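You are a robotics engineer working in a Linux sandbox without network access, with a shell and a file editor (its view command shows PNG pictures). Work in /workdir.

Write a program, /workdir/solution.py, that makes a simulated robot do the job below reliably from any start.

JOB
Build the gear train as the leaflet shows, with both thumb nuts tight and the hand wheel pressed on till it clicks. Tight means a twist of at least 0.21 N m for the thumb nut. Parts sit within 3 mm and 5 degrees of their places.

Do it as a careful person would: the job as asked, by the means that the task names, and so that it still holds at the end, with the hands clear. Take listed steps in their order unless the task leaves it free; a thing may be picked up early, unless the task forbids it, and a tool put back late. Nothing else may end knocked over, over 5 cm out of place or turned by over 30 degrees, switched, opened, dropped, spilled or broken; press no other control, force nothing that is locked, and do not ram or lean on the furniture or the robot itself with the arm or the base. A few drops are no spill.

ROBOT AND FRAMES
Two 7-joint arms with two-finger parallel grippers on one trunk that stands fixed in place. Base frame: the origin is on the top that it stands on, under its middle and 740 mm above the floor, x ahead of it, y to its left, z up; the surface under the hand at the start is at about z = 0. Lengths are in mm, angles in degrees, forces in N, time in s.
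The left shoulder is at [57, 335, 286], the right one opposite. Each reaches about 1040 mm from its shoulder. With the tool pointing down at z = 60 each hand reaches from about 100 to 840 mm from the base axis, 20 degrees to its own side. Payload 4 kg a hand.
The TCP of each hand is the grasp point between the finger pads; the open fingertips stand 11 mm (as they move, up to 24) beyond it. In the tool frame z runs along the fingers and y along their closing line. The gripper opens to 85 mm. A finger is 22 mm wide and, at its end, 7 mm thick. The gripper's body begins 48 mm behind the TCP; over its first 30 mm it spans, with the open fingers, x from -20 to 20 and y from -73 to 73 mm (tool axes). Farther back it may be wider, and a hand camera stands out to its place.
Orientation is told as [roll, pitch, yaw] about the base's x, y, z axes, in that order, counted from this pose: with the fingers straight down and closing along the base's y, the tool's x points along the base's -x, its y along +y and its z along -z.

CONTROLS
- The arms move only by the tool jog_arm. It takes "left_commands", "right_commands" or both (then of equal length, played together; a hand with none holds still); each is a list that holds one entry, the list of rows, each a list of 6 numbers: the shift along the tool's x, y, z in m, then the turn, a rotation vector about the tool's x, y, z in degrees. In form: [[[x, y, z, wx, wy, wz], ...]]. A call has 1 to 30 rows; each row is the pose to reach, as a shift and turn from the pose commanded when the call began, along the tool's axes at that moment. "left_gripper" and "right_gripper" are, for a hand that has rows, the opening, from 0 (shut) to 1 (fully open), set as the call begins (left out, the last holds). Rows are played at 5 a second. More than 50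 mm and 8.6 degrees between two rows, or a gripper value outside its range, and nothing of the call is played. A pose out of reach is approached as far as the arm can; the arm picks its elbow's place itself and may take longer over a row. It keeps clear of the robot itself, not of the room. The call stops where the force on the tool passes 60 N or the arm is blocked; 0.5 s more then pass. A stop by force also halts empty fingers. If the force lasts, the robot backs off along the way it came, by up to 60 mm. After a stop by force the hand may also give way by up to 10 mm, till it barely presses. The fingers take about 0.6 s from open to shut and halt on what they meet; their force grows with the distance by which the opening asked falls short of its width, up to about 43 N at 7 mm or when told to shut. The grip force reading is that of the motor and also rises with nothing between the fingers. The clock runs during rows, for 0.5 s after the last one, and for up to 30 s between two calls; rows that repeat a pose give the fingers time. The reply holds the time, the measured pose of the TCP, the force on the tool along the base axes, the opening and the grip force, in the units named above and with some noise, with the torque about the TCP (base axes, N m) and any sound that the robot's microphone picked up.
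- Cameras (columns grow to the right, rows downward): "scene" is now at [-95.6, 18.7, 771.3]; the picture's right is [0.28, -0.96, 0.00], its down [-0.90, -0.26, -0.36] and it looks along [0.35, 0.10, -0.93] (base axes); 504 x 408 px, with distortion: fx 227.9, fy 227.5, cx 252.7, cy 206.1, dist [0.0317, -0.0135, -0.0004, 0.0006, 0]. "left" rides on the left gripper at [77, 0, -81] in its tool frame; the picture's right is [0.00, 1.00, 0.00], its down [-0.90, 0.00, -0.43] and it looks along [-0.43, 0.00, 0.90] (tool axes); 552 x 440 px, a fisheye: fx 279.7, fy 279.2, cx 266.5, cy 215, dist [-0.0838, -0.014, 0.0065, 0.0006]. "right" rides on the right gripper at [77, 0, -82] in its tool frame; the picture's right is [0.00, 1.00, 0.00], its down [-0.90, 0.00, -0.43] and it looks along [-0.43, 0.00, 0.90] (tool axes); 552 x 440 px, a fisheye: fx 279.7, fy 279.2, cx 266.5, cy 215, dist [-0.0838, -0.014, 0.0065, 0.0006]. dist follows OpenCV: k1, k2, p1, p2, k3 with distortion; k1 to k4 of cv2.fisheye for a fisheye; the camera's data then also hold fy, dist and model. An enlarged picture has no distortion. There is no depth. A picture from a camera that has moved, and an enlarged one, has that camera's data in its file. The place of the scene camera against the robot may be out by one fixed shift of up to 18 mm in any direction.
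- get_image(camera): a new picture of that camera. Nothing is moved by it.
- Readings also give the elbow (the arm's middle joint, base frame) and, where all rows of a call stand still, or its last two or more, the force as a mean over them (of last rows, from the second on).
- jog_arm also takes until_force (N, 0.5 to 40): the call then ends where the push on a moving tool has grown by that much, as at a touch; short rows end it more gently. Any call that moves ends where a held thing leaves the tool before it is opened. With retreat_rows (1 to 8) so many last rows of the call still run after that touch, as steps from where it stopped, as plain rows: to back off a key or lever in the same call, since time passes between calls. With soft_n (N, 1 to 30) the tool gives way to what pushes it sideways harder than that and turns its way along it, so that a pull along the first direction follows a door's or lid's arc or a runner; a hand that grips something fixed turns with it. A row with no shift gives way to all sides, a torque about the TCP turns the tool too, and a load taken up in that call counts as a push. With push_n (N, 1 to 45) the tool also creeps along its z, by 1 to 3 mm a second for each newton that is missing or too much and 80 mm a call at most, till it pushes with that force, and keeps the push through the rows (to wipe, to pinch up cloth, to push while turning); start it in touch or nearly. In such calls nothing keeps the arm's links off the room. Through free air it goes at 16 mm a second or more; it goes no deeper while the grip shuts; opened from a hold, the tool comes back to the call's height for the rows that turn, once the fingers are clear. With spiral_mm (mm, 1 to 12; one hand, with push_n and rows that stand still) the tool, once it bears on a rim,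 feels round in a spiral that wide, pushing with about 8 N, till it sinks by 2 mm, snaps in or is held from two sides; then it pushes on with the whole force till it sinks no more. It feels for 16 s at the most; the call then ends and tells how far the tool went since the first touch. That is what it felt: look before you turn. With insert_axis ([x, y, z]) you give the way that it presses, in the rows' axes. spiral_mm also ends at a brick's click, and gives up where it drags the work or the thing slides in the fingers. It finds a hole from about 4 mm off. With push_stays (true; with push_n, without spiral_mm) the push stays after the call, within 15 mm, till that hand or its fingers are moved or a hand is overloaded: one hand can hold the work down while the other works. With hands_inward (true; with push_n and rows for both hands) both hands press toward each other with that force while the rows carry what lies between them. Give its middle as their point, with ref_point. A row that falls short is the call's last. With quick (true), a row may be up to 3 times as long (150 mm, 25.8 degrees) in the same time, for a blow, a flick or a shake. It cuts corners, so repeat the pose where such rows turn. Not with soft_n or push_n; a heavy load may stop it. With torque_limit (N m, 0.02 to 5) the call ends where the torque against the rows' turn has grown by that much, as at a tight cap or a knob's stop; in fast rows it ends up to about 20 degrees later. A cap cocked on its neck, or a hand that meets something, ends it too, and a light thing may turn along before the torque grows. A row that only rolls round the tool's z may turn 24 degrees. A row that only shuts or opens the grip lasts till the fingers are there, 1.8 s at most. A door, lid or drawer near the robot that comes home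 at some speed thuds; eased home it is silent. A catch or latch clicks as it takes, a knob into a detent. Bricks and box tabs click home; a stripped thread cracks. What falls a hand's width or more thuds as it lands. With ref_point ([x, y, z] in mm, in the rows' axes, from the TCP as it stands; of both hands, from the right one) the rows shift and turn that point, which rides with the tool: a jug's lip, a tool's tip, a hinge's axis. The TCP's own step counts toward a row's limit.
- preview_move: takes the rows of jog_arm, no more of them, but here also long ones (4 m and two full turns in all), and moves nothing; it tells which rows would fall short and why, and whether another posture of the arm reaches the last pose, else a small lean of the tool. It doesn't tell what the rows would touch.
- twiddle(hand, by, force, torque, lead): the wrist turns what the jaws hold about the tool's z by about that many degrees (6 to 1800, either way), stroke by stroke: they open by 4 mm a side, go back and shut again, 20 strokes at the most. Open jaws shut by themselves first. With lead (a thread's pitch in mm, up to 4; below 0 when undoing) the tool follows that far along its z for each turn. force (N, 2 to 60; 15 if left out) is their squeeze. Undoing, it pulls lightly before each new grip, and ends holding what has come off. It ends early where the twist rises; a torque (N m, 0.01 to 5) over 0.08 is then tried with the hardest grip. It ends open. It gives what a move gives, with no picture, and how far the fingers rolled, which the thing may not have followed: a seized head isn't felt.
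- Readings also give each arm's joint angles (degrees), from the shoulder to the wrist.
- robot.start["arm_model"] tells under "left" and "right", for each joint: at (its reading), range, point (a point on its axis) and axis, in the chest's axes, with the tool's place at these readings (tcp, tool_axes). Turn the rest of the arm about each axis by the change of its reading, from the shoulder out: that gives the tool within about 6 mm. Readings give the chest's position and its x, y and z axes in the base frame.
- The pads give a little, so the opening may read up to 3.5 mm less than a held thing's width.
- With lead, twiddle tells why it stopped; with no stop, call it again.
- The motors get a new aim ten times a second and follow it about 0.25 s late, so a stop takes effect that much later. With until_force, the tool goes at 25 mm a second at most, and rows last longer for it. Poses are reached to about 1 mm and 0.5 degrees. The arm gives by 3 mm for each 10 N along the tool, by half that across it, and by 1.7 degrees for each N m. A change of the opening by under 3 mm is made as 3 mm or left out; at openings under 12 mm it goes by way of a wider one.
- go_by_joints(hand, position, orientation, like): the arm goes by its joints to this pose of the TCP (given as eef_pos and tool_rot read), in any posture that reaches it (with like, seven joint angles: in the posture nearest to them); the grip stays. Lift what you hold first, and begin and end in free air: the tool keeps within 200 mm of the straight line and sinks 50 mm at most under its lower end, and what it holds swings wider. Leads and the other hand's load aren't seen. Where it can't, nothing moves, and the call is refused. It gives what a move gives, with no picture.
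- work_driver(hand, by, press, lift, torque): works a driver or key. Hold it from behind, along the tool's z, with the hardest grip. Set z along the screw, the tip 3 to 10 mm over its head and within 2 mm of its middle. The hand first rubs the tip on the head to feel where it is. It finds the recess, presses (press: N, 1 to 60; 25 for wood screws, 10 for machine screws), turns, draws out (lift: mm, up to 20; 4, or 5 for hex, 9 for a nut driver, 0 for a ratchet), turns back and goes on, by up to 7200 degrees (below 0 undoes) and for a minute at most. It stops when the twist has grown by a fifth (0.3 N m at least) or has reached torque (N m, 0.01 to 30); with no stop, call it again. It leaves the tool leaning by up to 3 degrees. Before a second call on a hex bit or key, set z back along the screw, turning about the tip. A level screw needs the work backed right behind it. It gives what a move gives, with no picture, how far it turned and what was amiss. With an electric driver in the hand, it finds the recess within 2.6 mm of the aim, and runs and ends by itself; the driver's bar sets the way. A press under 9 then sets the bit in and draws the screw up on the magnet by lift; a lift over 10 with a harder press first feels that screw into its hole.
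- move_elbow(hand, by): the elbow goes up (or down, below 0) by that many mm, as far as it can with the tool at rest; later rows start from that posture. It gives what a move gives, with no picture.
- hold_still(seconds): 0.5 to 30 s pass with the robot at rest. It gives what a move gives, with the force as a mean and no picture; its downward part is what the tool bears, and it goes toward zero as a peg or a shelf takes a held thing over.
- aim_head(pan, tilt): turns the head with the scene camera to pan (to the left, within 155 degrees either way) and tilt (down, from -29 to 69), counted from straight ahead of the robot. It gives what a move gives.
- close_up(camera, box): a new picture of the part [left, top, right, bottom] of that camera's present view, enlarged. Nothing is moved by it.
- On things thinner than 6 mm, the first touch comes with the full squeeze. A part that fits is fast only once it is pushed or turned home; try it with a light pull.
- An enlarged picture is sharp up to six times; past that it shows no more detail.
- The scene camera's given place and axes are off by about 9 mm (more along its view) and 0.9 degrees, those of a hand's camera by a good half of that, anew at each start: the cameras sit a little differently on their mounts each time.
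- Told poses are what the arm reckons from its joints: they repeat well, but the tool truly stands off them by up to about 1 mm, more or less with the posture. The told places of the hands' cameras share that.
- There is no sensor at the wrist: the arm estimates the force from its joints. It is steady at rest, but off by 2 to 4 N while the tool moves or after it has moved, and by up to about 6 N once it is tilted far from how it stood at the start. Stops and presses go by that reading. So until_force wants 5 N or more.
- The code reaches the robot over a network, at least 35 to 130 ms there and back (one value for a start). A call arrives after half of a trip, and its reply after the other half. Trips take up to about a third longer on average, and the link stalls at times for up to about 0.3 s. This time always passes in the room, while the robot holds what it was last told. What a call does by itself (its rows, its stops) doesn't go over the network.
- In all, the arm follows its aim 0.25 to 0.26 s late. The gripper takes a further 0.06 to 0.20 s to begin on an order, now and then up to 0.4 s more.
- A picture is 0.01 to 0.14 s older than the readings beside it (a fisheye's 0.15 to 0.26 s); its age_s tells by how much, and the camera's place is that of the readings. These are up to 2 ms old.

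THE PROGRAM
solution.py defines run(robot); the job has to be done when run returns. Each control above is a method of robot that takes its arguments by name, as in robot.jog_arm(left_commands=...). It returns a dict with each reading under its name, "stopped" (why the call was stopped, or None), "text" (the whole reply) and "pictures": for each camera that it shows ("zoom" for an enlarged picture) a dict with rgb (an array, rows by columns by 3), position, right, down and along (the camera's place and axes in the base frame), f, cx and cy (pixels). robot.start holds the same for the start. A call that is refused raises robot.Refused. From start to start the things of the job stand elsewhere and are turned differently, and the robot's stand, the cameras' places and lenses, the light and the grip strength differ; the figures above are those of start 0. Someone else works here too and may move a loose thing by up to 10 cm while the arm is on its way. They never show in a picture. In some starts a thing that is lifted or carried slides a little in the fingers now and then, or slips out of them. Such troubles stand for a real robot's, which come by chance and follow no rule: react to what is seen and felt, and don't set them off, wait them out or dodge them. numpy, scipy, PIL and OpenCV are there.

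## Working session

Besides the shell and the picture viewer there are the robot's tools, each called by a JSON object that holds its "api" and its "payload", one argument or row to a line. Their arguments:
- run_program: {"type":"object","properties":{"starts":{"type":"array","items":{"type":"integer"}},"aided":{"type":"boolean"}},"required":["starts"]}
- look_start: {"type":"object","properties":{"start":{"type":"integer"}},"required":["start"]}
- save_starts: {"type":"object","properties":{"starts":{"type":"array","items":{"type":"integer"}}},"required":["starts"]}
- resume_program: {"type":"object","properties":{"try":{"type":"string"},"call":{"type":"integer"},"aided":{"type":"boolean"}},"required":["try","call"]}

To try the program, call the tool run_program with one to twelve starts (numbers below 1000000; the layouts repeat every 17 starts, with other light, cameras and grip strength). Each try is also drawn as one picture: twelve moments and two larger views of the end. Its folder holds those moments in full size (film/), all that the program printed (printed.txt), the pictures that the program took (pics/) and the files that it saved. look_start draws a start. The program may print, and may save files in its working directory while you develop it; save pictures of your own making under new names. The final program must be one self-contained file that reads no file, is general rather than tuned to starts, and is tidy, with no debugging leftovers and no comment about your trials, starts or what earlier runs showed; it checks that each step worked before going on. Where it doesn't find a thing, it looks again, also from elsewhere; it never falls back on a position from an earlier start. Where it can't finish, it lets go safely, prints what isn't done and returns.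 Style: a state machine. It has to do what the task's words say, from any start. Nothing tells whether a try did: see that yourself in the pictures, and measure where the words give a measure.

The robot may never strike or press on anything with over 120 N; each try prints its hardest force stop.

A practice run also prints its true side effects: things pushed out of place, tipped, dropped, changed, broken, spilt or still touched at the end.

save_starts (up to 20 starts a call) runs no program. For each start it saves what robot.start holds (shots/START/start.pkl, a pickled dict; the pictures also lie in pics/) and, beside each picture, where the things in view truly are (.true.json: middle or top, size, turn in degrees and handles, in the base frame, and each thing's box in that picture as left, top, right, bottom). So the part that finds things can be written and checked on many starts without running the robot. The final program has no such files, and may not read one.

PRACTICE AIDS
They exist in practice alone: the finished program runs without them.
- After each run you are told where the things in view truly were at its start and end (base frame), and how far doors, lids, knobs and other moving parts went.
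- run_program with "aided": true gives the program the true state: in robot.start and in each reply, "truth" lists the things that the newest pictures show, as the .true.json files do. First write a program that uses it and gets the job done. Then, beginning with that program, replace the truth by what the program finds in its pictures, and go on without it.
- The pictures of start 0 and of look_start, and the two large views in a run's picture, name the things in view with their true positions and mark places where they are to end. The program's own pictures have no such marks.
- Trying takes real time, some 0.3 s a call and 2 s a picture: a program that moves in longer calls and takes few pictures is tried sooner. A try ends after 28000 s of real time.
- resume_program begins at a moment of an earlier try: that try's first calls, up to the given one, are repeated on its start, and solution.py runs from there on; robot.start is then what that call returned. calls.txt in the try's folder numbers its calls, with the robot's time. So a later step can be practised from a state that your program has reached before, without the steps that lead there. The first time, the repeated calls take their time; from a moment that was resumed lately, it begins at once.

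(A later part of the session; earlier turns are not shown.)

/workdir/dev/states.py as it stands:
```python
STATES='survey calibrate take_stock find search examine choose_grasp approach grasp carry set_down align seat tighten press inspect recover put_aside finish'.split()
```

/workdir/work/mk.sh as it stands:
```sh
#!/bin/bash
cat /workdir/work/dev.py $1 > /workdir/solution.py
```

```bash
cd /workdir; grep -n "" runs/017_start105/detail.txt | sed -n '18,150p' | grep -v "pic " | cut -c1-210 | awk '/preview/{c++; if(c>8) next} {print}' | head -90; grep -n "plan" runs/015_start54/detail.txt | head -20
```

```text
18:  21 44.0 l [258.4 140.4 179.7  24.1   0.3] w85.3 F[ 0.6 -0.4 -0.9] {'left_gripper': 1.0}   
20:  24 47.8 l [262.1 143.5 128.   84.4   0.1] w85.3 F[-0.6  0.4  0. ] {'left_gripper': 1.0}   
22:  27 52.4 l [218.8 316.  319.   80.1   0. ] w85.3 F[ 0.2  0.9 -0.7]    
23:  28 55.3 l [124.3 693.9 320.   80.1  -0.3] w85.3 F[ 1.3 -1.8 -0.4]    
24:   move_elbow [-35.8  11.3  54.1  95.5  -9.3  78.   11.7] 
25:  30 60.6 r [ 246.  -218.   318.6  -54.2   -0.1] w85.3 F[ 0.2 -0.5 -0.3] {'right_gripper': 1.0}   
26:  31 64.3 r [230.  217.9 127.8 -50.2   0.4] w85.3 F[-0.3 -0.8  0.1] {'right_gripper': 1.0}   
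28:   move_elbow [  66.8   45.5  -11.6   72.9    9.7   62.6 -129.7] 
29:  35 69.6 r [217.6 185.1 179.9   9.9   0. ] w85.3 F[-0.2 -2.1  0.1] {'right_gripper': 1.0}   
31:  38 73.2 r [239.2 158.8 128.1  70.1   0. ] w85.3 F[-0.2  0.6  0.3] {'right_gripper': 1.0}   
33:   move_elbow [ 58.9  40.1 -18.4  85.6  14.1  56.6 -11. ] 
34:  42 78.4 r [275.1 164.  179.2 129.8   0.3] w85.3 F[-0.2 -0.6 -0.1] {'right_gripper': 1.0}   
36:  45 82.2 r [285.7 197.5 127.7 189.8   0.2] w85.3 F[ 0.9 -0.2  1.2] {'right_gripper': 1.0}   
38:   move_elbow [ 58.6  46.2 -15.8  72.3  12.7  63.6 114.2] 
39:  49 90.0 r [273.5  23.4 223.8  55.    0.3] w85.3 F[-0.1 -0.4  0.1]    
40:  50 94.2 r [ 261.  -139.3  314.4  -72.4   -0. ] w85.3 F[-0.7 -0.5  0. ]    
41:  51 98.4 r [ 122.3 -694.   320.4  -80.    -0.1] w85.3 F[-0.5 -0.6 -0.4]    
44:TAKE_STOCK red gear cpu 6
51:   part red gear [329.1 367.7  -0. ] yaw -0 tilt -0 q 0.93  | err [-0.9 -0.3 -0. ] tilt 0
52:   part green gear [227.4 458.5  -0. ] yaw 0 tilt 0 q 0.95  | err [ 0.4 -1.5 -0. ] tilt 0
53:   part hand wheel [ 173.1 -153.4   -0. ] yaw -0 tilt 0 q 0.99  | err [ 2.1 -0.4 -0. ] tilt 0
54:   part bearing bridge [311.7 201.   16. ] yaw 270 tilt -0 q 0.96  | err [ 1.7  1.  -0. ] tilt 0
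55:   part thumb nut [ 48.7 200.3   0. ] yaw 0 tilt 0 q 1.00  | err [ 0.7 -0.7 -0.5] tilt 0
56:   part thumb nut [322.3   5.7  -0. ] yaw -0 tilt 0 q 1.00  | err [ 0.3  0.7 -0.5] tilt 0
57:   part blue pinion [375.4  96.4  -0. ] yaw -0 tilt -0 q 0.95  | err [ 2.4  0.4 -0. ] tilt 0
58:   part long pillar [357.2 139.6   0. ] yaw -0 tilt 0 q 1.00  | err [ 0.2 -0.4  0.5] tilt 0
59:   part long pillar [353.7 305.    0. ] yaw -0 tilt -0 q 1.00  | err [-0.3 -0.   0.5] tilt 0
60:   part short spacer [139.  326.6  -0. ] yaw -0 tilt -0 q 0.98  | err [ 1.  -0.4 -0. ] tilt 0
61:FIND red gear cpu 7
62:CHOOSE_GRASP red gear cpu 7
63:  plan right [329.1 367.7  -0. ] 75 10.0 90 [104.9 139.3   0. ]
64:APPROACH red gear cpu 7
65:  60 106.3 r [272.4 -75.5 293.1 -57.9   1.8] w30.7 F[-0.8 -0.3 -0.5] {'right_gripper': 0.36470588235294116}   | [330.0, 368.0, 20.0] rel [-353.5 -283.6  263.1] tilt 0 z [0.0, 40.0]
66:  61 110.7 r [330.3 364.7 129.9  74.8  10.2] w30.7 F[-0.6  0.1  0.7] {'right_gripper': 0.36470588235294116}   | [330.0, 368.0, 20.0] rel [-16.4  -1.  108.7] tilt 0 z [0.0, 40.0]
68:  64 113.0 r [329.4 366.  123.8  75.    9.9] w30.7 F[-0.8 -0.2 -0.4]    | [330.0, 368.0, 20.0] rel [-15.8   0.2 102.6] tilt 0 z [0.0, 40.0]
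69:  65 116.2 r [329.  365.5  75.6  75.    9.8] w30.7 F[-1.4  0.1 -0.5] {'until_force': 9.0}   | [330.0, 368.0, 20.0] rel [-6.8  0.4 55.2] tilt 0 z [0.0, 40.0]
71:   part red gear [329.6 367.3  -0. ] yaw -0 tilt -0 q 0.92  | err [-0.4 -0.7 -0. ] tilt 0
72:GRASP red gear cpu 8
73:  68 118.5 r [329.2 364.7  75.7  75.    9.9] w30.7 F[-1.1 -0.5  0.2]    | [330.0, 368.0, 20.0] rel [-6.2  0.  55.5] tilt 0 z [0.0, 40.0]
74:  69 121.2 r [329.  364.6  39.1  75.    9.9] w30.7 F[ 0.  -1.8  0.3] {'until_force': 9.0}   | [330.0, 368.0, 20.0] rel [ 0.2  0.1 19.4] tilt 0 z [0.0, 40.0]
75:  70 123.0 r [328.9 364.6  39.2  75.    9.9] w14.8 F[ 0.  -1.7  0.6] {'right_gripper': 0.0}   | [331.0, 368.0, 20.0] rel [ 0.5  1.2 19.6] tilt 0 z [0.0, 40.0]
76:  71 124.9 r [329.1 364.1 137.1  75.    9.9] w14.8 F[-1.  -0.6 -1.4]    | [331.0, 367.0, 118.0] rel [-0.   1.  19.4] tilt 0 z [98.0, 138.0]
77:CARRY red gear cpu 8
78:  72 128.1 r [104.7 137.1 137.1  90.2   9.9] w14.8 F[-1.2  0.2  0.9]    | [105.0, 140.0, 118.0] rel [-0.4  0.4 19.3] tilt 0 z [98.0, 138.0]
79:SET_DOWN red gear cpu 8
80:  73 129.1 r [104.9 136.2 137.1  90.1   9.9] w14.8 F[-1.  -0.8  0.6]    | [105.0, 140.0, 118.0] rel [ 0.5  0.1 19.5] tilt 0 z [98.0, 138.0]
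81:  74 134.8 r [105.2 136.8  39.3  90.2   9.9] w14.8 F[-0.2 -0.2  5. ] {'until_force': 9.0}   | [106.0, 140.0, 20.0] rel [-0.2  0.8 19.6] tilt 0 z [0.0, 40.0]
82:  75 136.4 r [105.3 136.7  37.3  90.2   9.9] w28.4 F[-0.5  0.   1.5] {'right_gripper': 0.3411764705882353}   | [106.0, 140.0, 20.0] rel [ 0.3  0.7 17.6] tilt 0 z [0.0, 40.0]
83:  76 137.7 r [104.6 135.8 127.5  90.2  10.3] w28.4 F[-0.8 -1.1 -0.3]    | [106.0, 140.0, 20.0] rel [-15.1   0.7 106.5] tilt 0 z [0.0, 40.0]
84:FIND red gear cpu 8
85:CHOOSE_GRASP red gear cpu 8
86:  plan right [105.2 139.6   0. ] 90 0.0 90 None
87:APPROACH red gear cpu 8
88:  77 139.0 r [104.8 139.4 128.4  90.2  -0.2] w31.6 F[ 0.  -1.  -0.7] {'right_gripper': 0.36470588235294116}   | [106.0, 140.0, 20.0] rel [  1.    1.6 108.4] tilt 0 z [0.0, 40.0]
90:  80 141.4 r [106.3 139.8 121.9  90.2  -0.2] w31.6 F[-0.8 -0.6  0.3]    | [106.0, 140.0, 20.0] rel [  0.6   0.1 101.9] tilt 0 z [0.0, 40.0]
91:  81 144.5 r [106.5 139.6  76.   90.2  -0.2] w31.6 F[-0.7 -1.3  0.1] {'until_force': 9.0}   | [106.0, 140.0, 20.0] rel [ 0.6 -0.3 56. ] tilt 0 z [0.0, 40.0]
93:   part red gear [105.8 139.6   0. ] yaw -0 tilt -0 q 0.92  | err [-0.2 -0.4  0. ] tilt 0
94:GRASP red gear cpu 9
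95:  84 146.8 r [105.5 139.7  76.4  90.2  -0.1] w31.6 F[-1.5  0.2  0.3]    | [106.0, 140.0, 20.0] rel [ 0.4  0.1 56.4] tilt 0 z [0.0, 40.0]
96:  85 149.6 r [105.1 140.1  37.8  90.2  -0.2] w31.6 F[-1.3 -1.  -0.4] {'until_force': 9.0}   | [106.0, 140.0, 20.0] rel [-0.   0.8 17.8] tilt 0 z [0.0, 40.0]
97:  86 151.3 r [105.1 140.1  37.8  90.2  -0.2] w14.8 F[-1.3 -1.  -0.3] {'right_gripper': 0.0}   | [106.0, 140.0, 20.0] rel [-0.   0.8 17.8] tilt 0 z [0.0, 40.0]
98:  87 153.0 r [105.8 139.9 136.4  90.2  -0.1] w14.8 F[-0.3 -0.3 -0.2]    | [106.0, 140.0, 119.0] rel [ 0.1  0.2 17.4] tilt 0 z [98.0, 139.0]
99:CARRY red gear cpu 9
100:  88 155.0 r [224.  253.5 135.6  90.2  -0.1] w14.8 F[-0.2 -0.5  0.2]    | [225.0, 254.0, 118.0] rel [ 0.5  1.  17.6] tilt 0 z [98.0, 138.0]
101:ALIGN red gear cpu 9
102:  89 156.0 r [223.1 254.2 107.6  90.7  -0.1] w14.8 F[-1.   0.  -0.4]    | [224.0, 254.0, 90.0] rel [-0.2  0.9 17.6] tilt 0 z [70.0, 110.0]
103:  90 156.9 r [224.  254.3 107.9  90.7  -0.1] w14.8 F[ 0.3 -1.  -0.6]    | [225.0, 254.0, 90.0] rel [-0.3  0.9 17.9] tilt 0 z [70.0, 110.0]
104:SEAT red gear cpu 9
105:  91 158.5 r [223.9 254.4  99.   90.7  -0.1] w14.8 F[-1.5  0.4 -0.8] {'until_force': 9.0} row 5 (right hand): the force on the tool changed by as much as was asked; the commanded p  | [225.0, 254.0, 81.0] r
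106:  92 168.5 r [224.3 253.3  49.8  90.2   1.4] w14.8 F[-0.2 -0.6  0.8] {'push_n': 10, 'spiral_mm': 3} stopped in row 5 (right hand): it sank and bears again, or is hel ['the right tool went since the first to
107:  93 170.0 r [224.3 253.3  49.8  90.2   1.4] w29.6 F[-0.5 -0.6  0.1] {'right_gripper': 0.3411764705882353}   | [225.0, 254.0, 32.0] rel [ 0.3  0.7 17.8] tilt 0 z [12.0, 52.0]
108:  94 171.4 r [224.3 253.7 128.4  90.2   1.4] w29.6 F[-0.1  0.   0.5]    | [225.0, 254.0, 32.0] rel [-2.1  0.9 96.4] tilt 0 z [12.0, 52.0]
109:INSPECT red gear cpu 9
111:FIND yellow gear cpu 9
112:SEARCH yellow gear cpu 9
113:  97 177.4 r [255.9 -96.9 295.1 -57.7  -0. ] w29.6 F[-0.3 -1.1  0.8]    
114:  98 182.8 r [ 123.1 -694.2  321.1  -80.1    0.1] w29.6 F[-0.2  0.6  0.4]    
121:  105 188.7 l [223.1 297.6 319.9 -37.1   0. ] w85.3 F[ 1.1 -0.9 -1. ] {'left_gripper': 1.0}   
122:  106 192.4 l [125.7 -65.7 181.  -80.8  -0. ] w85.3 F[-0.2 -1.2 -0.8] {'left_gripper': 1.0}   
124:   move_elbow [ 92.4  20.9  16.1 106.6  -7.3  53.4   7.8] 
125:  110 199.4 l [ 95.8 -93.2 180.  -10.7  -0. ] w85.3 F[-0.1 -0.6 -0.9] {'left_gripper': 1.0}   
127:  113 204.9 l [242.6 217.3 321.5  80.3   0.2] w85.3 F[ 0.4 -2.  -0.3]    
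128:  114 212.4 l [125.4 695.4 319.2  79.6  -0.1] w85.3 F[-0.9 -0.7 -0.3]    
129:  115 216.4 r [ 223.7 -297.3  320.2   36.9   -0.2] w85.3 F[ 0.  -0.6 -0.4] {'right_gripper': 1.0}   
130:  116 220.2 r [124.6  65.6 180.   80.9  -0.2] w85.3 F[-0.5 -1.6  0. ] {'right_gripper': 1.0}   
132:   move_elbow [ 99.9  21.8  26.  106.9 -11.6  54.   12.2] 
133:  120 226.5 r [159.7  82.9 179.9 150.7  -0.1] w85.3 F[ 0.2 -1.7  0.4] {'right_gripper': 1.0}   
135:  123 232.2 r [212.7 -37.6 251.7  31.7  -0.3] w85.3 F[-0.6 -1.   0.7]    
136:  124 236.2 r [ 251.7 -183.   320.2  -80.2   -0.1] w85.3 F[-1.1 -1.4  0. ]    
137:  125 239.9 r [ 124.6 -694.7  319.9  -80.2   -0.2] w85.3 F[-1.1 -0.7 -0.6]    
31:  plan right [329. 368.   0.] 75 10.0 90 [105. 140.   0.]
50:  plan right [105.2 140.7  -0.2] 90 0.0 90 None
77:  plan left [243. 577.   0.] 60 0.0 -70 [165. -10.   0.]
101:  plan right [164.5 -10.1  -0. ] 65 0.0 90 None
110:  plan right [104.  65.   0.] 75 0.0 90 None
138:  plan right [138. 327.   0.] 0 -30.0 150 [135. 140.   0.]
158:  plan right [134.9 140.   -0.2] 60 0.0 90 None
183:  plan left [226. 460.   0.] 45 -10.0 -70 [105. 140.   0.]
208:  plan right [104.7 139.8  -2.3] 80 0.0 90 None
234:  plan right [373.  96.   0.] 45 0.0 90 None
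257:  plan right [354. 305.   0.] 180 0.0 90 None
280:  plan right [357. 140.   0.] 180 0.0 90 None
304:  plan right [310. 200.  16.] 90 0.0 90 None
326:  plan right [ 48. 201.   0.] 210 0.0 90 None
350:  plan right [124. 147.   0.] 75 0.0 90 None
379:  plan right [322.   6.   0.] 45 0.0 90 None
410:  plan left [ 171. -153.    0.] -75 0.0 -90 None
```

```bash
cd /workdir; cat mk.sh; wc -l src/* dev/*
```

```text
#!/bin/bash
# mk.sh aid | log | final
cd /workdir
case $1 in
 aid) cat src/[1-5]*.py src/7*.py dev/aid.py dev/states.py dev/log.py > solution.py;;
 log) cat src/*.py dev/states.py dev/log.py $2 > solution.py;;
 final) cat src/*.py > solution.py;;
esac
python3 -m pyflakes solution.py 2>/dev/null | head; python3 -c "import ast;ast.parse(open('/workdir/solution.py').read())"; wc -l solution.py
  241 src/10_model.py
   47 src/20_view.py
  195 src/25_sight.py
  182 src/30_arm.py
  192 src/40_room.py
  203 src/50_plan.py
  271 src/60_eyes.py
  341 src/70_task.py
   61 dev/aid.py
   63 dev/log.py
    1 dev/states.py
 1797 total
```

```bash
cd /workdir; cat src/10_model.py src/20_view.py src/25_sight.py
```

```text
"""Builds the gear train of the leaflet with a two-armed robot, as a state machine.

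Lengths are in mm, angles in degrees and forces in N, all in the robot's base frame.
A hand pose is (x, y, z, heading, lean): the heading points to the hand's camera side,
and the lean tips the fingers toward that side. A placement is (x, y, z, yaw).
"""
import copy
import functools
import itertools
import math
import re
from dataclasses import dataclass, field, replace

import cv2
import numpy as np
from scipy.ndimage import map_coordinates
from scipy.spatial import ConvexHull
from scipy.spatial.transform import Rotation

# ---------------------------------------------------------------------------- the kit


@dataclass(frozen=True)
class Kind:
    name: str
    colours: tuple
    profile: tuple      # (radius, bottom, top) of each round section, from the foot up
    width: float        # across the place where it is held
    grip: float         # height of the fingertips over its foot while it is held

    @property
    def height(self):
        return max(top for _, _, top in self.profile)

    @property
    def radius(self):
        return max(radius for radius, _, _ in self.profile)

    @property
    def centre(self):
        """The height of its centre of mass."""
        radii, bottoms, tops = np.transpose(self.profile)
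        return np.average((bottoms + tops) / 2, weights=radii ** 2 * (tops - bottoms))


RED = Kind("red gear", ("red",), ((23, 0, 8), (7.5, 8, 40)), 15, 14)
YELLOW = Kind("yellow gear", ("yellow",), ((12, 0, 10), (23, 10, 18), (7.5, 18, 40)), 15, 22)
GREEN = Kind("green gear", ("green",), ((12, 0, 10), (23, 10, 18), (7.5, 18, 30)), 15, 21.5)
SPACER = Kind("short spacer", ("grey", "white"), ((7.5, 0, 10),), 15, 1.8)
PINION = Kind("blue pinion", ("blue",), ((7.5, 0, 40), (11.5, 20, 28), (5.8, 40, 64)), 12, 42)
PILLAR = Kind("long pillar", ("black", "murky"), ((9, 0, 43),), 18, 15)
BRIDGE = Kind("bearing bridge", ("white",), ((13, 0, 6),), 26, -3)
NUT = Kind("thumb nut", ("orange",), ((9, 0, 5), (13, 5, 15)), 28, 2.5)
WHEEL = Kind("hand wheel", ("purple",), ((9, 0, 12), (16.5, 12, 22)), 35, 6)
TEETH_OUT = 1.12            # teeth and lobes stand so far out, relative to the profiles


@dataclass(frozen=True)
class Step:
    kind: Kind
    station: float      # along the row of pins
    seat: float         # height of the part's foot once it is home
    entry: float        # height of its foot where it meets its pin
    let_go: float       # height of its foot at which the hand is done lowering it
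    meshes: bool = False


STEPS = (
    Step(RED, -54, 12, 63, 12),
    Step(YELLOW, -18, 12, 63, 12, meshes=True),
    Step(SPACER, 18, 12, 63, 33),
    Step(GREEN, 18, 22, 63, 22, meshes=True),
    Step(PINION, 54, 12, 46, 12, meshes=True),
    Step(PILLAR, -98, 10, 73, 10),
    Step(PILLAR, 98, 10, 73, 10),
    Step(BRIDGE, 0, 53, 76, 53),
    Step(NUT, -98, 59, 73, 66),
    Step(NUT, 98, 59, 73, 66),
    Step(WHEEL, 54, 66, 76, 67),
)

PLATE_HALF = (127.5, 46.0)
PLATE_TOP = 10.0
PIN_ROW_HALF = 98.0
PIN_TOP = 73.0
BRIDGE_HALF = (112.0, 13.0)
BRIDGE_HOLES = (-98.0, -54.0, -18.0, 18.0, 98.0)
BRIDGE_RING = 54.0
STAND_OFFSET = 85.0         # from the row of pins to the bridge on its stand
STAND_HALF = (72.0, 16.0)
STAND_POST = 46.0
STAND_TOP = 16.0
RACK_OFFSET = (220.0, 28.0, 0.0)    # of the small plate with pegs
RACK_HALF = (71.0, 17.0)
RACK_TOP = 6.0
RACK_PEGS = (-48.0, 0.0, 48.0)
LEAFLET_HALF_WIDTH = 211.0
LEAFLET_DEPTH = 190.0
LEAFLET_RIDGE = (150.0, 260.0)  # behind and above the middle of its front edge
TOOTH_HEIGHT = 10.0
THREAD_LEAD = 1.25

# ---------------------------------------------------------------------------- geometry

TOOL_DOWN = np.diag([-1.0, 1.0, -1.0])
UP = np.array([0.0, 0.0, 1.0])


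class Setback(Exception):
    """An action did not go as planned."""


def wrap(angle):
    return (angle + 180.0) % 360.0 - 180.0


def direction(angle):
    return np.array([math.cos(math.radians(angle)), math.sin(math.radians(angle)), 0.0])


def bearing(vector):
    vector = np.asarray(vector)
    return np.degrees(np.arctan2(vector[..., 1], vector[..., 0]))


def distance(a, b):
    """Distance as seen from above."""
    return math.hypot(a[0] - b[0], a[1] - b[1])


def to_base(placement, points):
    """Points given in a placed thing's own frame, in the base frame."""
    axes = np.array([direction(placement[3]), direction(placement[3] + 90), UP])
    return np.asarray(points, float) @ axes + placement[:3]


def to_local(placement, points):
    axes = np.array([direction(placement[3]), direction(placement[3] + 90), UP])
    return (np.asarray(points, float) - placement[:3]) @ axes.T


def attitude(poses):
    """The tool's axes (as columns) at one pose or at many."""
    poses = np.asarray(poses, float)
    angles = np.stack([poses[..., 4], poses[..., 3] + 180.0], -1)
    return Rotation.from_euler("yz", angles, degrees=True).as_matrix() @ TOOL_DOWN


def at_height(pose, z):
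    return np.array([pose[0], pose[1], z, *pose[3:]])


def subdivide(waypoints, step, turn):
    """Poses along the waypoints, without the first, at most so far apart."""
    poses = []
    for a, b in zip(waypoints, waypoints[1:]):
        change = b - a
        count = max(1, math.ceil(np.linalg.norm(change[:3]) / step),
                    math.ceil(np.linalg.norm(change[3:]) / turn))
        poses += [a + change * (i + 1) / count for i in range(count)]
    return np.array(poses)


def disc(centre, radius, count=24):
    angles = np.linspace(0, 2 * np.pi, count, endpoint=False)
    return np.asarray(centre, float) + radius * np.c_[np.cos(angles), np.sin(angles), 0 * angles]


def cylinder(centre, radius, bottom, top):
    return np.concatenate([disc((*centre[:2], z), radius) for z in (bottom, top)])


def grid(xs, ys, z=0.0):
    return np.array([(x, y, z) for x in xs for y in ys], float)


def rectangle(half, z, count=2):
    """Points round a level rectangle, so many on each side."""
    corners = np.array([(1, 1), (-1, 1), (-1, -1), (1, -1), (1, 1)]) * half
    sides = [np.linspace(a, b, count - 1, endpoint=False) for a, b in zip(corners, corners[1:])]
    return np.c_[np.concatenate(sides), np.full(4 * (count - 1), z)]


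def slab(half, bottom, top, count=2):
    return np.concatenate([rectangle(half, z, count) for z in (bottom, top)])


@functools.cache
def shape(kind):
    """The convex pieces of a part, each as points in the part's own frame."""
    if kind is BRIDGE:
        return [slab(BRIDGE_HALF, 0, kind.height, 7)]
    return [cylinder((0, 0), *section) for section in kind.profile]


@functools.cache
def falls(kind):
    """The tilts at which a round part may come to rest after a fall."""
    section = [(side * radius, z) for radius, *ends in kind.profile for z in ends for side in (1, -1)]
    return {round(abs(bearing((-z, x)))) for x, z, _ in ConvexHull(section).equations} - {0}


@dataclass(eq=False)
class Part:
    kind: Kind
    foot: np.ndarray    # the middle of its underside
    yaw: float = 0.0    # the way that it tilts; of the bridge, the way to its ring
    tilt: float = 0.0
    quality: float = 1.0    # how well it matched the picture that showed it
    checked: bool = False   # whether a look from several sides has told how it lies

    def place(self, points):
        turn = Rotation.from_euler("yz", [self.tilt, self.yaw], degrees=True)
        return np.asarray(points, float) @ turn.as_matrix().T + self.foot

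    @property
    def solids(self):
        return [self.place(solid) for solid in shape(self.kind)]

    @property
    def points(self):
        return np.concatenate(self.solids)

    @property
    def middle(self):
        return self.place((0, 0, self.kind.centre))

    @property
    def bottom(self):
        return self.points[:, 2].min()

    @property
    def fallen(self):
        return abs(self.tilt) > 12

    def moved(self, shift, yaw=0.0, tilt=0.0):
        """The part as it lies after a shift and a turn about its middle."""
        turned = replace(self, yaw=self.yaw + yaw, tilt=self.tilt + tilt)
        return replace(turned, foot=self.foot + shift + self.middle - turned.middle)


# ---------------------------------------------------------------------------- pictures


class View:
    """A picture with its camera; the mount corrects the camera's told place and axes."""

    def __init__(self, picture, mount=np.zeros(6)):
        self.picture = picture
        self.rgb = picture["rgb"]
        self.focal = np.array([picture["f"], picture.get("fy", picture["f"])])
        self.centre = np.array([picture["cx"], picture["cy"]])
        u, _, vt = np.linalg.svd([picture["right"], picture["down"], picture["along"]])
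        self.told_axes = u @ vt
        self.remount(mount)

    def remount(self, mount):
        self.position = self.picture["position"] + mount[:3] @ self.told_axes
        self.axes = Rotation.from_rotvec(mount[3:], degrees=True).as_matrix().T @ self.told_axes
        return self

    def project(self, points):
        local = (np.asarray(points, float) - self.position) @ self.axes.T
        across, depth = local[..., :2], local[..., 2:]
        if self.picture.get("model") == "fisheye":
            radius = np.linalg.norm(across, axis=-1, keepdims=True) + 1e-9
            angle = np.arctan2(radius, depth)
            bent = angle * np.polyval([*self.picture["dist"][3::-1], 1.0], angle ** 2)
            return across * bent / radius * self.focal + self.centre
        return across / np.maximum(depth, 1.0) * self.focal + self.centre

    def on_level(self, pixels, z):
        """Where the rays through pixels of an enlarged picture meet a height."""
        slopes = (np.asarray(pixels, float) - self.centre) / self.focal
        rays = slopes @ self.axes[:2] + self.axes[2]
        return self.position + rays * ((z - self.position[2]) / rays[..., 2:])


def enlarge(link, name, whole, points, spread=1.5):
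    """An enlarged picture of the part of a camera's whole view that holds the points."""
    pixels = np.clip(whole.project(points), whole.centre - spread * whole.focal,
                     whole.centre + spread * whole.focal)
    size = np.array(whole.rgb.shape[1::-1])
    low, high = np.clip(pixels.min(0), 0, size - 24), np.clip(pixels.max(0), 24, size)
    box = [int(edge) for edge in (*low, *np.maximum(high, low + 24))]
    return link("close_up", camera=name, box=box)["pictures"]["zoom"]


# ---------------------------------------------------------------------------- outlines

WOOD_SHARES = (0.435, 0.345, 0.22)      # of red, green and blue in the table's colour
NEUTRAL = (0.24, 0.30, 0.46)
PALETTE = {     # relative to the table's colour: the three shares, least and most brightness
    "wood": ((0.333, 0.333, 0.333), 0.62, 1.5),
    "murky": ((0.333, 0.333, 0.333), 0.0, 0.42),
    "red": ((0.57, 0.19, 0.24), 0.12, 0.9),
    "orange": ((0.50, 0.30, 0.20), 0.25, 1.2),
    "yellow": ((0.41, 0.42, 0.17), 0.2, 1.3),
    "green": ((0.15, 0.49, 0.36), 0.1, 0.9),
    "blue": ((0.12, 0.23, 0.65), 0.2, 1.2),
    "purple": ((0.21, 0.17, 0.62), 0.2, 1.3),
    "black": ((0.28, 0.31, 0.41), 0.0, 0.33),
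    "grey": (NEUTRAL, 0.6, 1.15),
    "white": (NEUTRAL, 1.55, 9.0),
}


def wood_colour(rgb):
    """The table's colour in a picture; None if too little of it shows."""
    pixels = cv2.blur(rgb, (5, 5))[::4, ::4].reshape(-1, 3).astype(float)
    total = pixels.sum(1, keepdims=True) + 1
    wooden = (np.linalg.norm(pixels / total - WOOD_SHARES, axis=1) < 0.065) & (total[:, 0] > 110)
    return np.median(pixels[wooden], 0) if wooden.mean() > 0.08 else None


class Sight(View):
    """A view whose pixels are sorted by colour, and of which some are hidden by known things."""

    def __init__(self, picture, mount, wood):
        super().__init__(picture, mount)
        relative = cv2.GaussianBlur(self.rgb.astype(np.float32), (0, 0), 0.8) / wood
        relative = (relative + 0.08 * np.array(NEUTRAL)).astype(np.float32)
        shares, level = relative / relative.sum(2, keepdims=True), np.log(relative.mean(2))
        self.gaps = {}
        for name, (own, least, most) in PALETTE.items():
            excess = level - np.clip(level, math.log(least + 1e-3), math.log(most))
            self.gaps[name] = np.hypot(np.linalg.norm(shares - np.float32(own), axis=2),
                                       0.2 * excess)
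        self.maps = {}
        self.hidden = np.zeros(self.rgb.shape[:2], bool)

    def likeness(self, colours):
        """From 1 on these colours to -1 on the others; small holes count as part of a patch."""
        if colours not in self.maps:
            own = np.min([self.gaps[name] for name in colours], 0)
            other = np.min([gap for name, gap in self.gaps.items() if name not in colours], 0)
            likeness = np.clip(2 * (other - own) / (other + own + 0.01), -1, 1)
            if "wood" not in colours:
                _, labels, boxes, _ = cv2.connectedComponentsWithStats(np.uint8(likeness <= 0))
                likeness[(boxes[:, cv2.CC_STAT_AREA] < likeness.size / 50)[labels] & (labels > 0)] = 1
            self.maps[colours] = likeness
        return np.where(self.hidden, 0, self.maps[colours])

    def scale(self, point):
        """Pixels to the mm at a point."""
        return self.focal[0] / max((point - self.position) @ self.axes[2], 20.0)

    def sample(self, image, pixels):
        return map_coordinates(image, [pixels[..., 1], pixels[..., 0]], order=1)

    def cover(self, solids, margin=0.0):
        """The pixels that convex solids cover."""
        mask = np.zeros(self.rgb.shape[:2], np.uint8)
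        for solid in solids:
            ahead = solid[(solid - self.position) @ self.axes[2] > 15]
            if len(ahead) > 2:
                hull = cv2.convexHull(np.int32(np.round(self.project(ahead) * 8)))
                cv2.fillConvexPoly(mask, hull, 1, shift=3)
                if margin:
                    width = min(100, round(2 * margin * self.scale(ahead.mean(0))))
                    cv2.polylines(mask, [hull], True, 1, max(1, width), shift=3)
        return mask > 0

    def without(self, solids, margin=0.0):
        """This sight with some more things hidden."""
        sight = copy.copy(self)
        sight.hidden = self.hidden | self.cover(solids, margin)
        return sight

    def share_seen(self, solids):
        points = np.concatenate(solids)
        points = (points + points.mean(0)) / 2
        if np.min((points - self.position) @ self.axes[2]) < 30:
            return 0.0
        return self.sample(np.float32(~self.hidden), self.project(points)).mean()

    def agreement(self, colours, solids):
        """How well a patch of colour and the solids overlap, from 0 to 1, their very edge aside."""
        inside = self.cover(solids)
        width = 2 * max(1, round(0.7 * self.scale(solids[0].mean(0)))) + 1
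        edge = cv2.morphologyEx(np.uint8(inside), cv2.MORPH_GRADIENT, np.ones((width, width))) > 0
        counted = self.cover(solids, 8.0) & ~edge & ~self.hidden
        inside, patch = inside[counted], self.likeness(colours)[counted] > 0
        return (inside & patch).sum() / ((inside | patch).sum() + 1)

    def match(self, pattern, places, yaws):
        """The placement at which a pattern best shows, and how well, from -1 to 1.

        The pattern pairs colours with the points of a thing that should show them.
        """
        scores = np.zeros((len(yaws), len(places)))
        for colours, points in pattern:
            likeness = self.likeness(colours)
            for row, yaw in zip(scores, yaws):
                placed = places[:, None] + to_base((0, 0, 0, yaw), points)
                row += self.sample(likeness, self.project(placed)).mean(1) / len(pattern)
        turn, place = np.unravel_index(scores.argmax(), scores.shape)
        return np.array([*places[place], yaws[turn]]), scores.max()

    def patches(self, colours, z):
        """The middle pixel of each whole patch of these colours, and its area at a height."""
        _, labels, boxes, middles = cv2.connectedComponentsWithStats(
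            np.uint8(self.likeness(colours) > 0))
        cut = {0, *labels[[0, -1]].ravel(), *labels[:, [0, -1]].ravel()}
        return [(pixel, area / self.scale(self.on_level(pixel, z)) ** 2)
                for label, (pixel, area) in enumerate(zip(middles, boxes[:, cv2.CC_STAT_AREA]))
                if area > 20 and label not in cut]


class Trace:
    """Points along the outline of some solids, each with where that edge shows in a picture."""

    def __init__(self, sight, likeness, solids, reach):
        points = np.concatenate(solids)
        pixels = sight.project(points)
        self.sight, self.scale = sight, sight.scale(points.mean(0))
        blends, normals, first = [], [], 0
        for solid in solids:
            own = np.float32(pixels[first:first + len(solid)])
            corners = first + cv2.convexHull(own, returnPoints=False).ravel()
            sides = pixels[np.roll(corners, -1)] - pixels[corners]
            lengths = np.r_[0, np.cumsum(np.linalg.norm(sides, axis=1))]
            marks = np.arange(0, lengths[-1], max(self.scale, lengths[-1] / 200))
            side, share = np.divmod(np.interp(marks, lengths, np.arange(len(lengths))), 1)
            side = side.astype(int) % len(corners)
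            blends.append(np.c_[corners[side], np.roll(corners, -1)[side], share])
            normals.append(sides[side, ::-1] * (1, -1) / np.diff(lengths)[side, None])
            first += len(solid)
        self.blends, self.normals = np.concatenate(blends), np.concatenate(normals)
        self.find_edges(likeness, sight.cover(solids), self.pixels(points), reach * self.scale)

    def pixels(self, points):
        a, b = points[self.blends[:, :2].T.astype(int)]
        return self.sight.project(a + (b - a) * self.blends[:, 2:])

    def find_edges(self, likeness, covered, outline, reach):
        steps = np.linspace(-1, 1, 41) * max(reach, 3.0)
        profiles = self.sight.sample(likeness, outline[:, None]
                                     + steps[:, None] * self.normals[:, None])
        sums = np.cumsum(profiles, 1)
        last, rows = np.minimum(sums.argmax(1), len(steps) - 2), np.arange(len(outline))
        inner, outer = profiles[rows, last], profiles[rows, last + 1]
        offsets = steps[last] + (steps[1] - steps[0]) * inner / np.maximum(inner - outer, 1e-6)
        good = (inner > 0) & (outer < 0) & (sums[rows, last] > 2)
        good &= sums[rows, last] - sums[:, -1] > 2
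        good &= self.sight.sample(np.float32(covered), outline + 2.5 * self.normals) < 0.5
        self.edges = (outline + offsets[:, None] * self.normals)[good]
        self.blends, self.normals = self.blends[good], self.normals[good]

    def misses(self, points):
        return ((self.pixels(points) - self.edges) * self.normals).sum(1) / self.scale


def fit(sights, colours, solids_at, spreads, reaches):
    """The changes, of about these spreads, that lay the solids' outline on the edges of a colour.

    Each round looks for edges within its reach. The outline may be wider or narrower all round.
    """
    likenesses = [sight.likeness(colours) for sight in sights]
    changes = np.zeros(len(spreads))
    stiffness = np.diag(1 / np.r_[spreads, 0.7] ** 2)
    for reach in reaches:
        solids = solids_at(changes)
        traces = [Trace(sight, likeness, solids, reach)
                  for sight, likeness in zip(sights, likenesses) if sight.share_seen(solids)]

        def misses(values):
            points = np.concatenate(solids_at(values))
            return np.concatenate([[]] + [trace.misses(points) for trace in traces])

        base = misses(changes)
        slopes = [(misses(changes + nudge) - base) / 0.05 for nudge in 0.05 * np.eye(len(changes))]
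        slopes = np.array([*slopes, np.ones(len(base))])
        weights = np.ones(len(base))
        for _ in range(5):
            step = -np.linalg.solve(slopes * weights @ slopes.T + stiffness,
                                    slopes * weights @ base + stiffness @ np.r_[changes, 0])
            weights = 1 / (1 + ((base + step @ slopes) / (reach / 3)) ** 2) ** 2
        changes = changes + step[:-1]
    solids_at(changes)
    return changes
```

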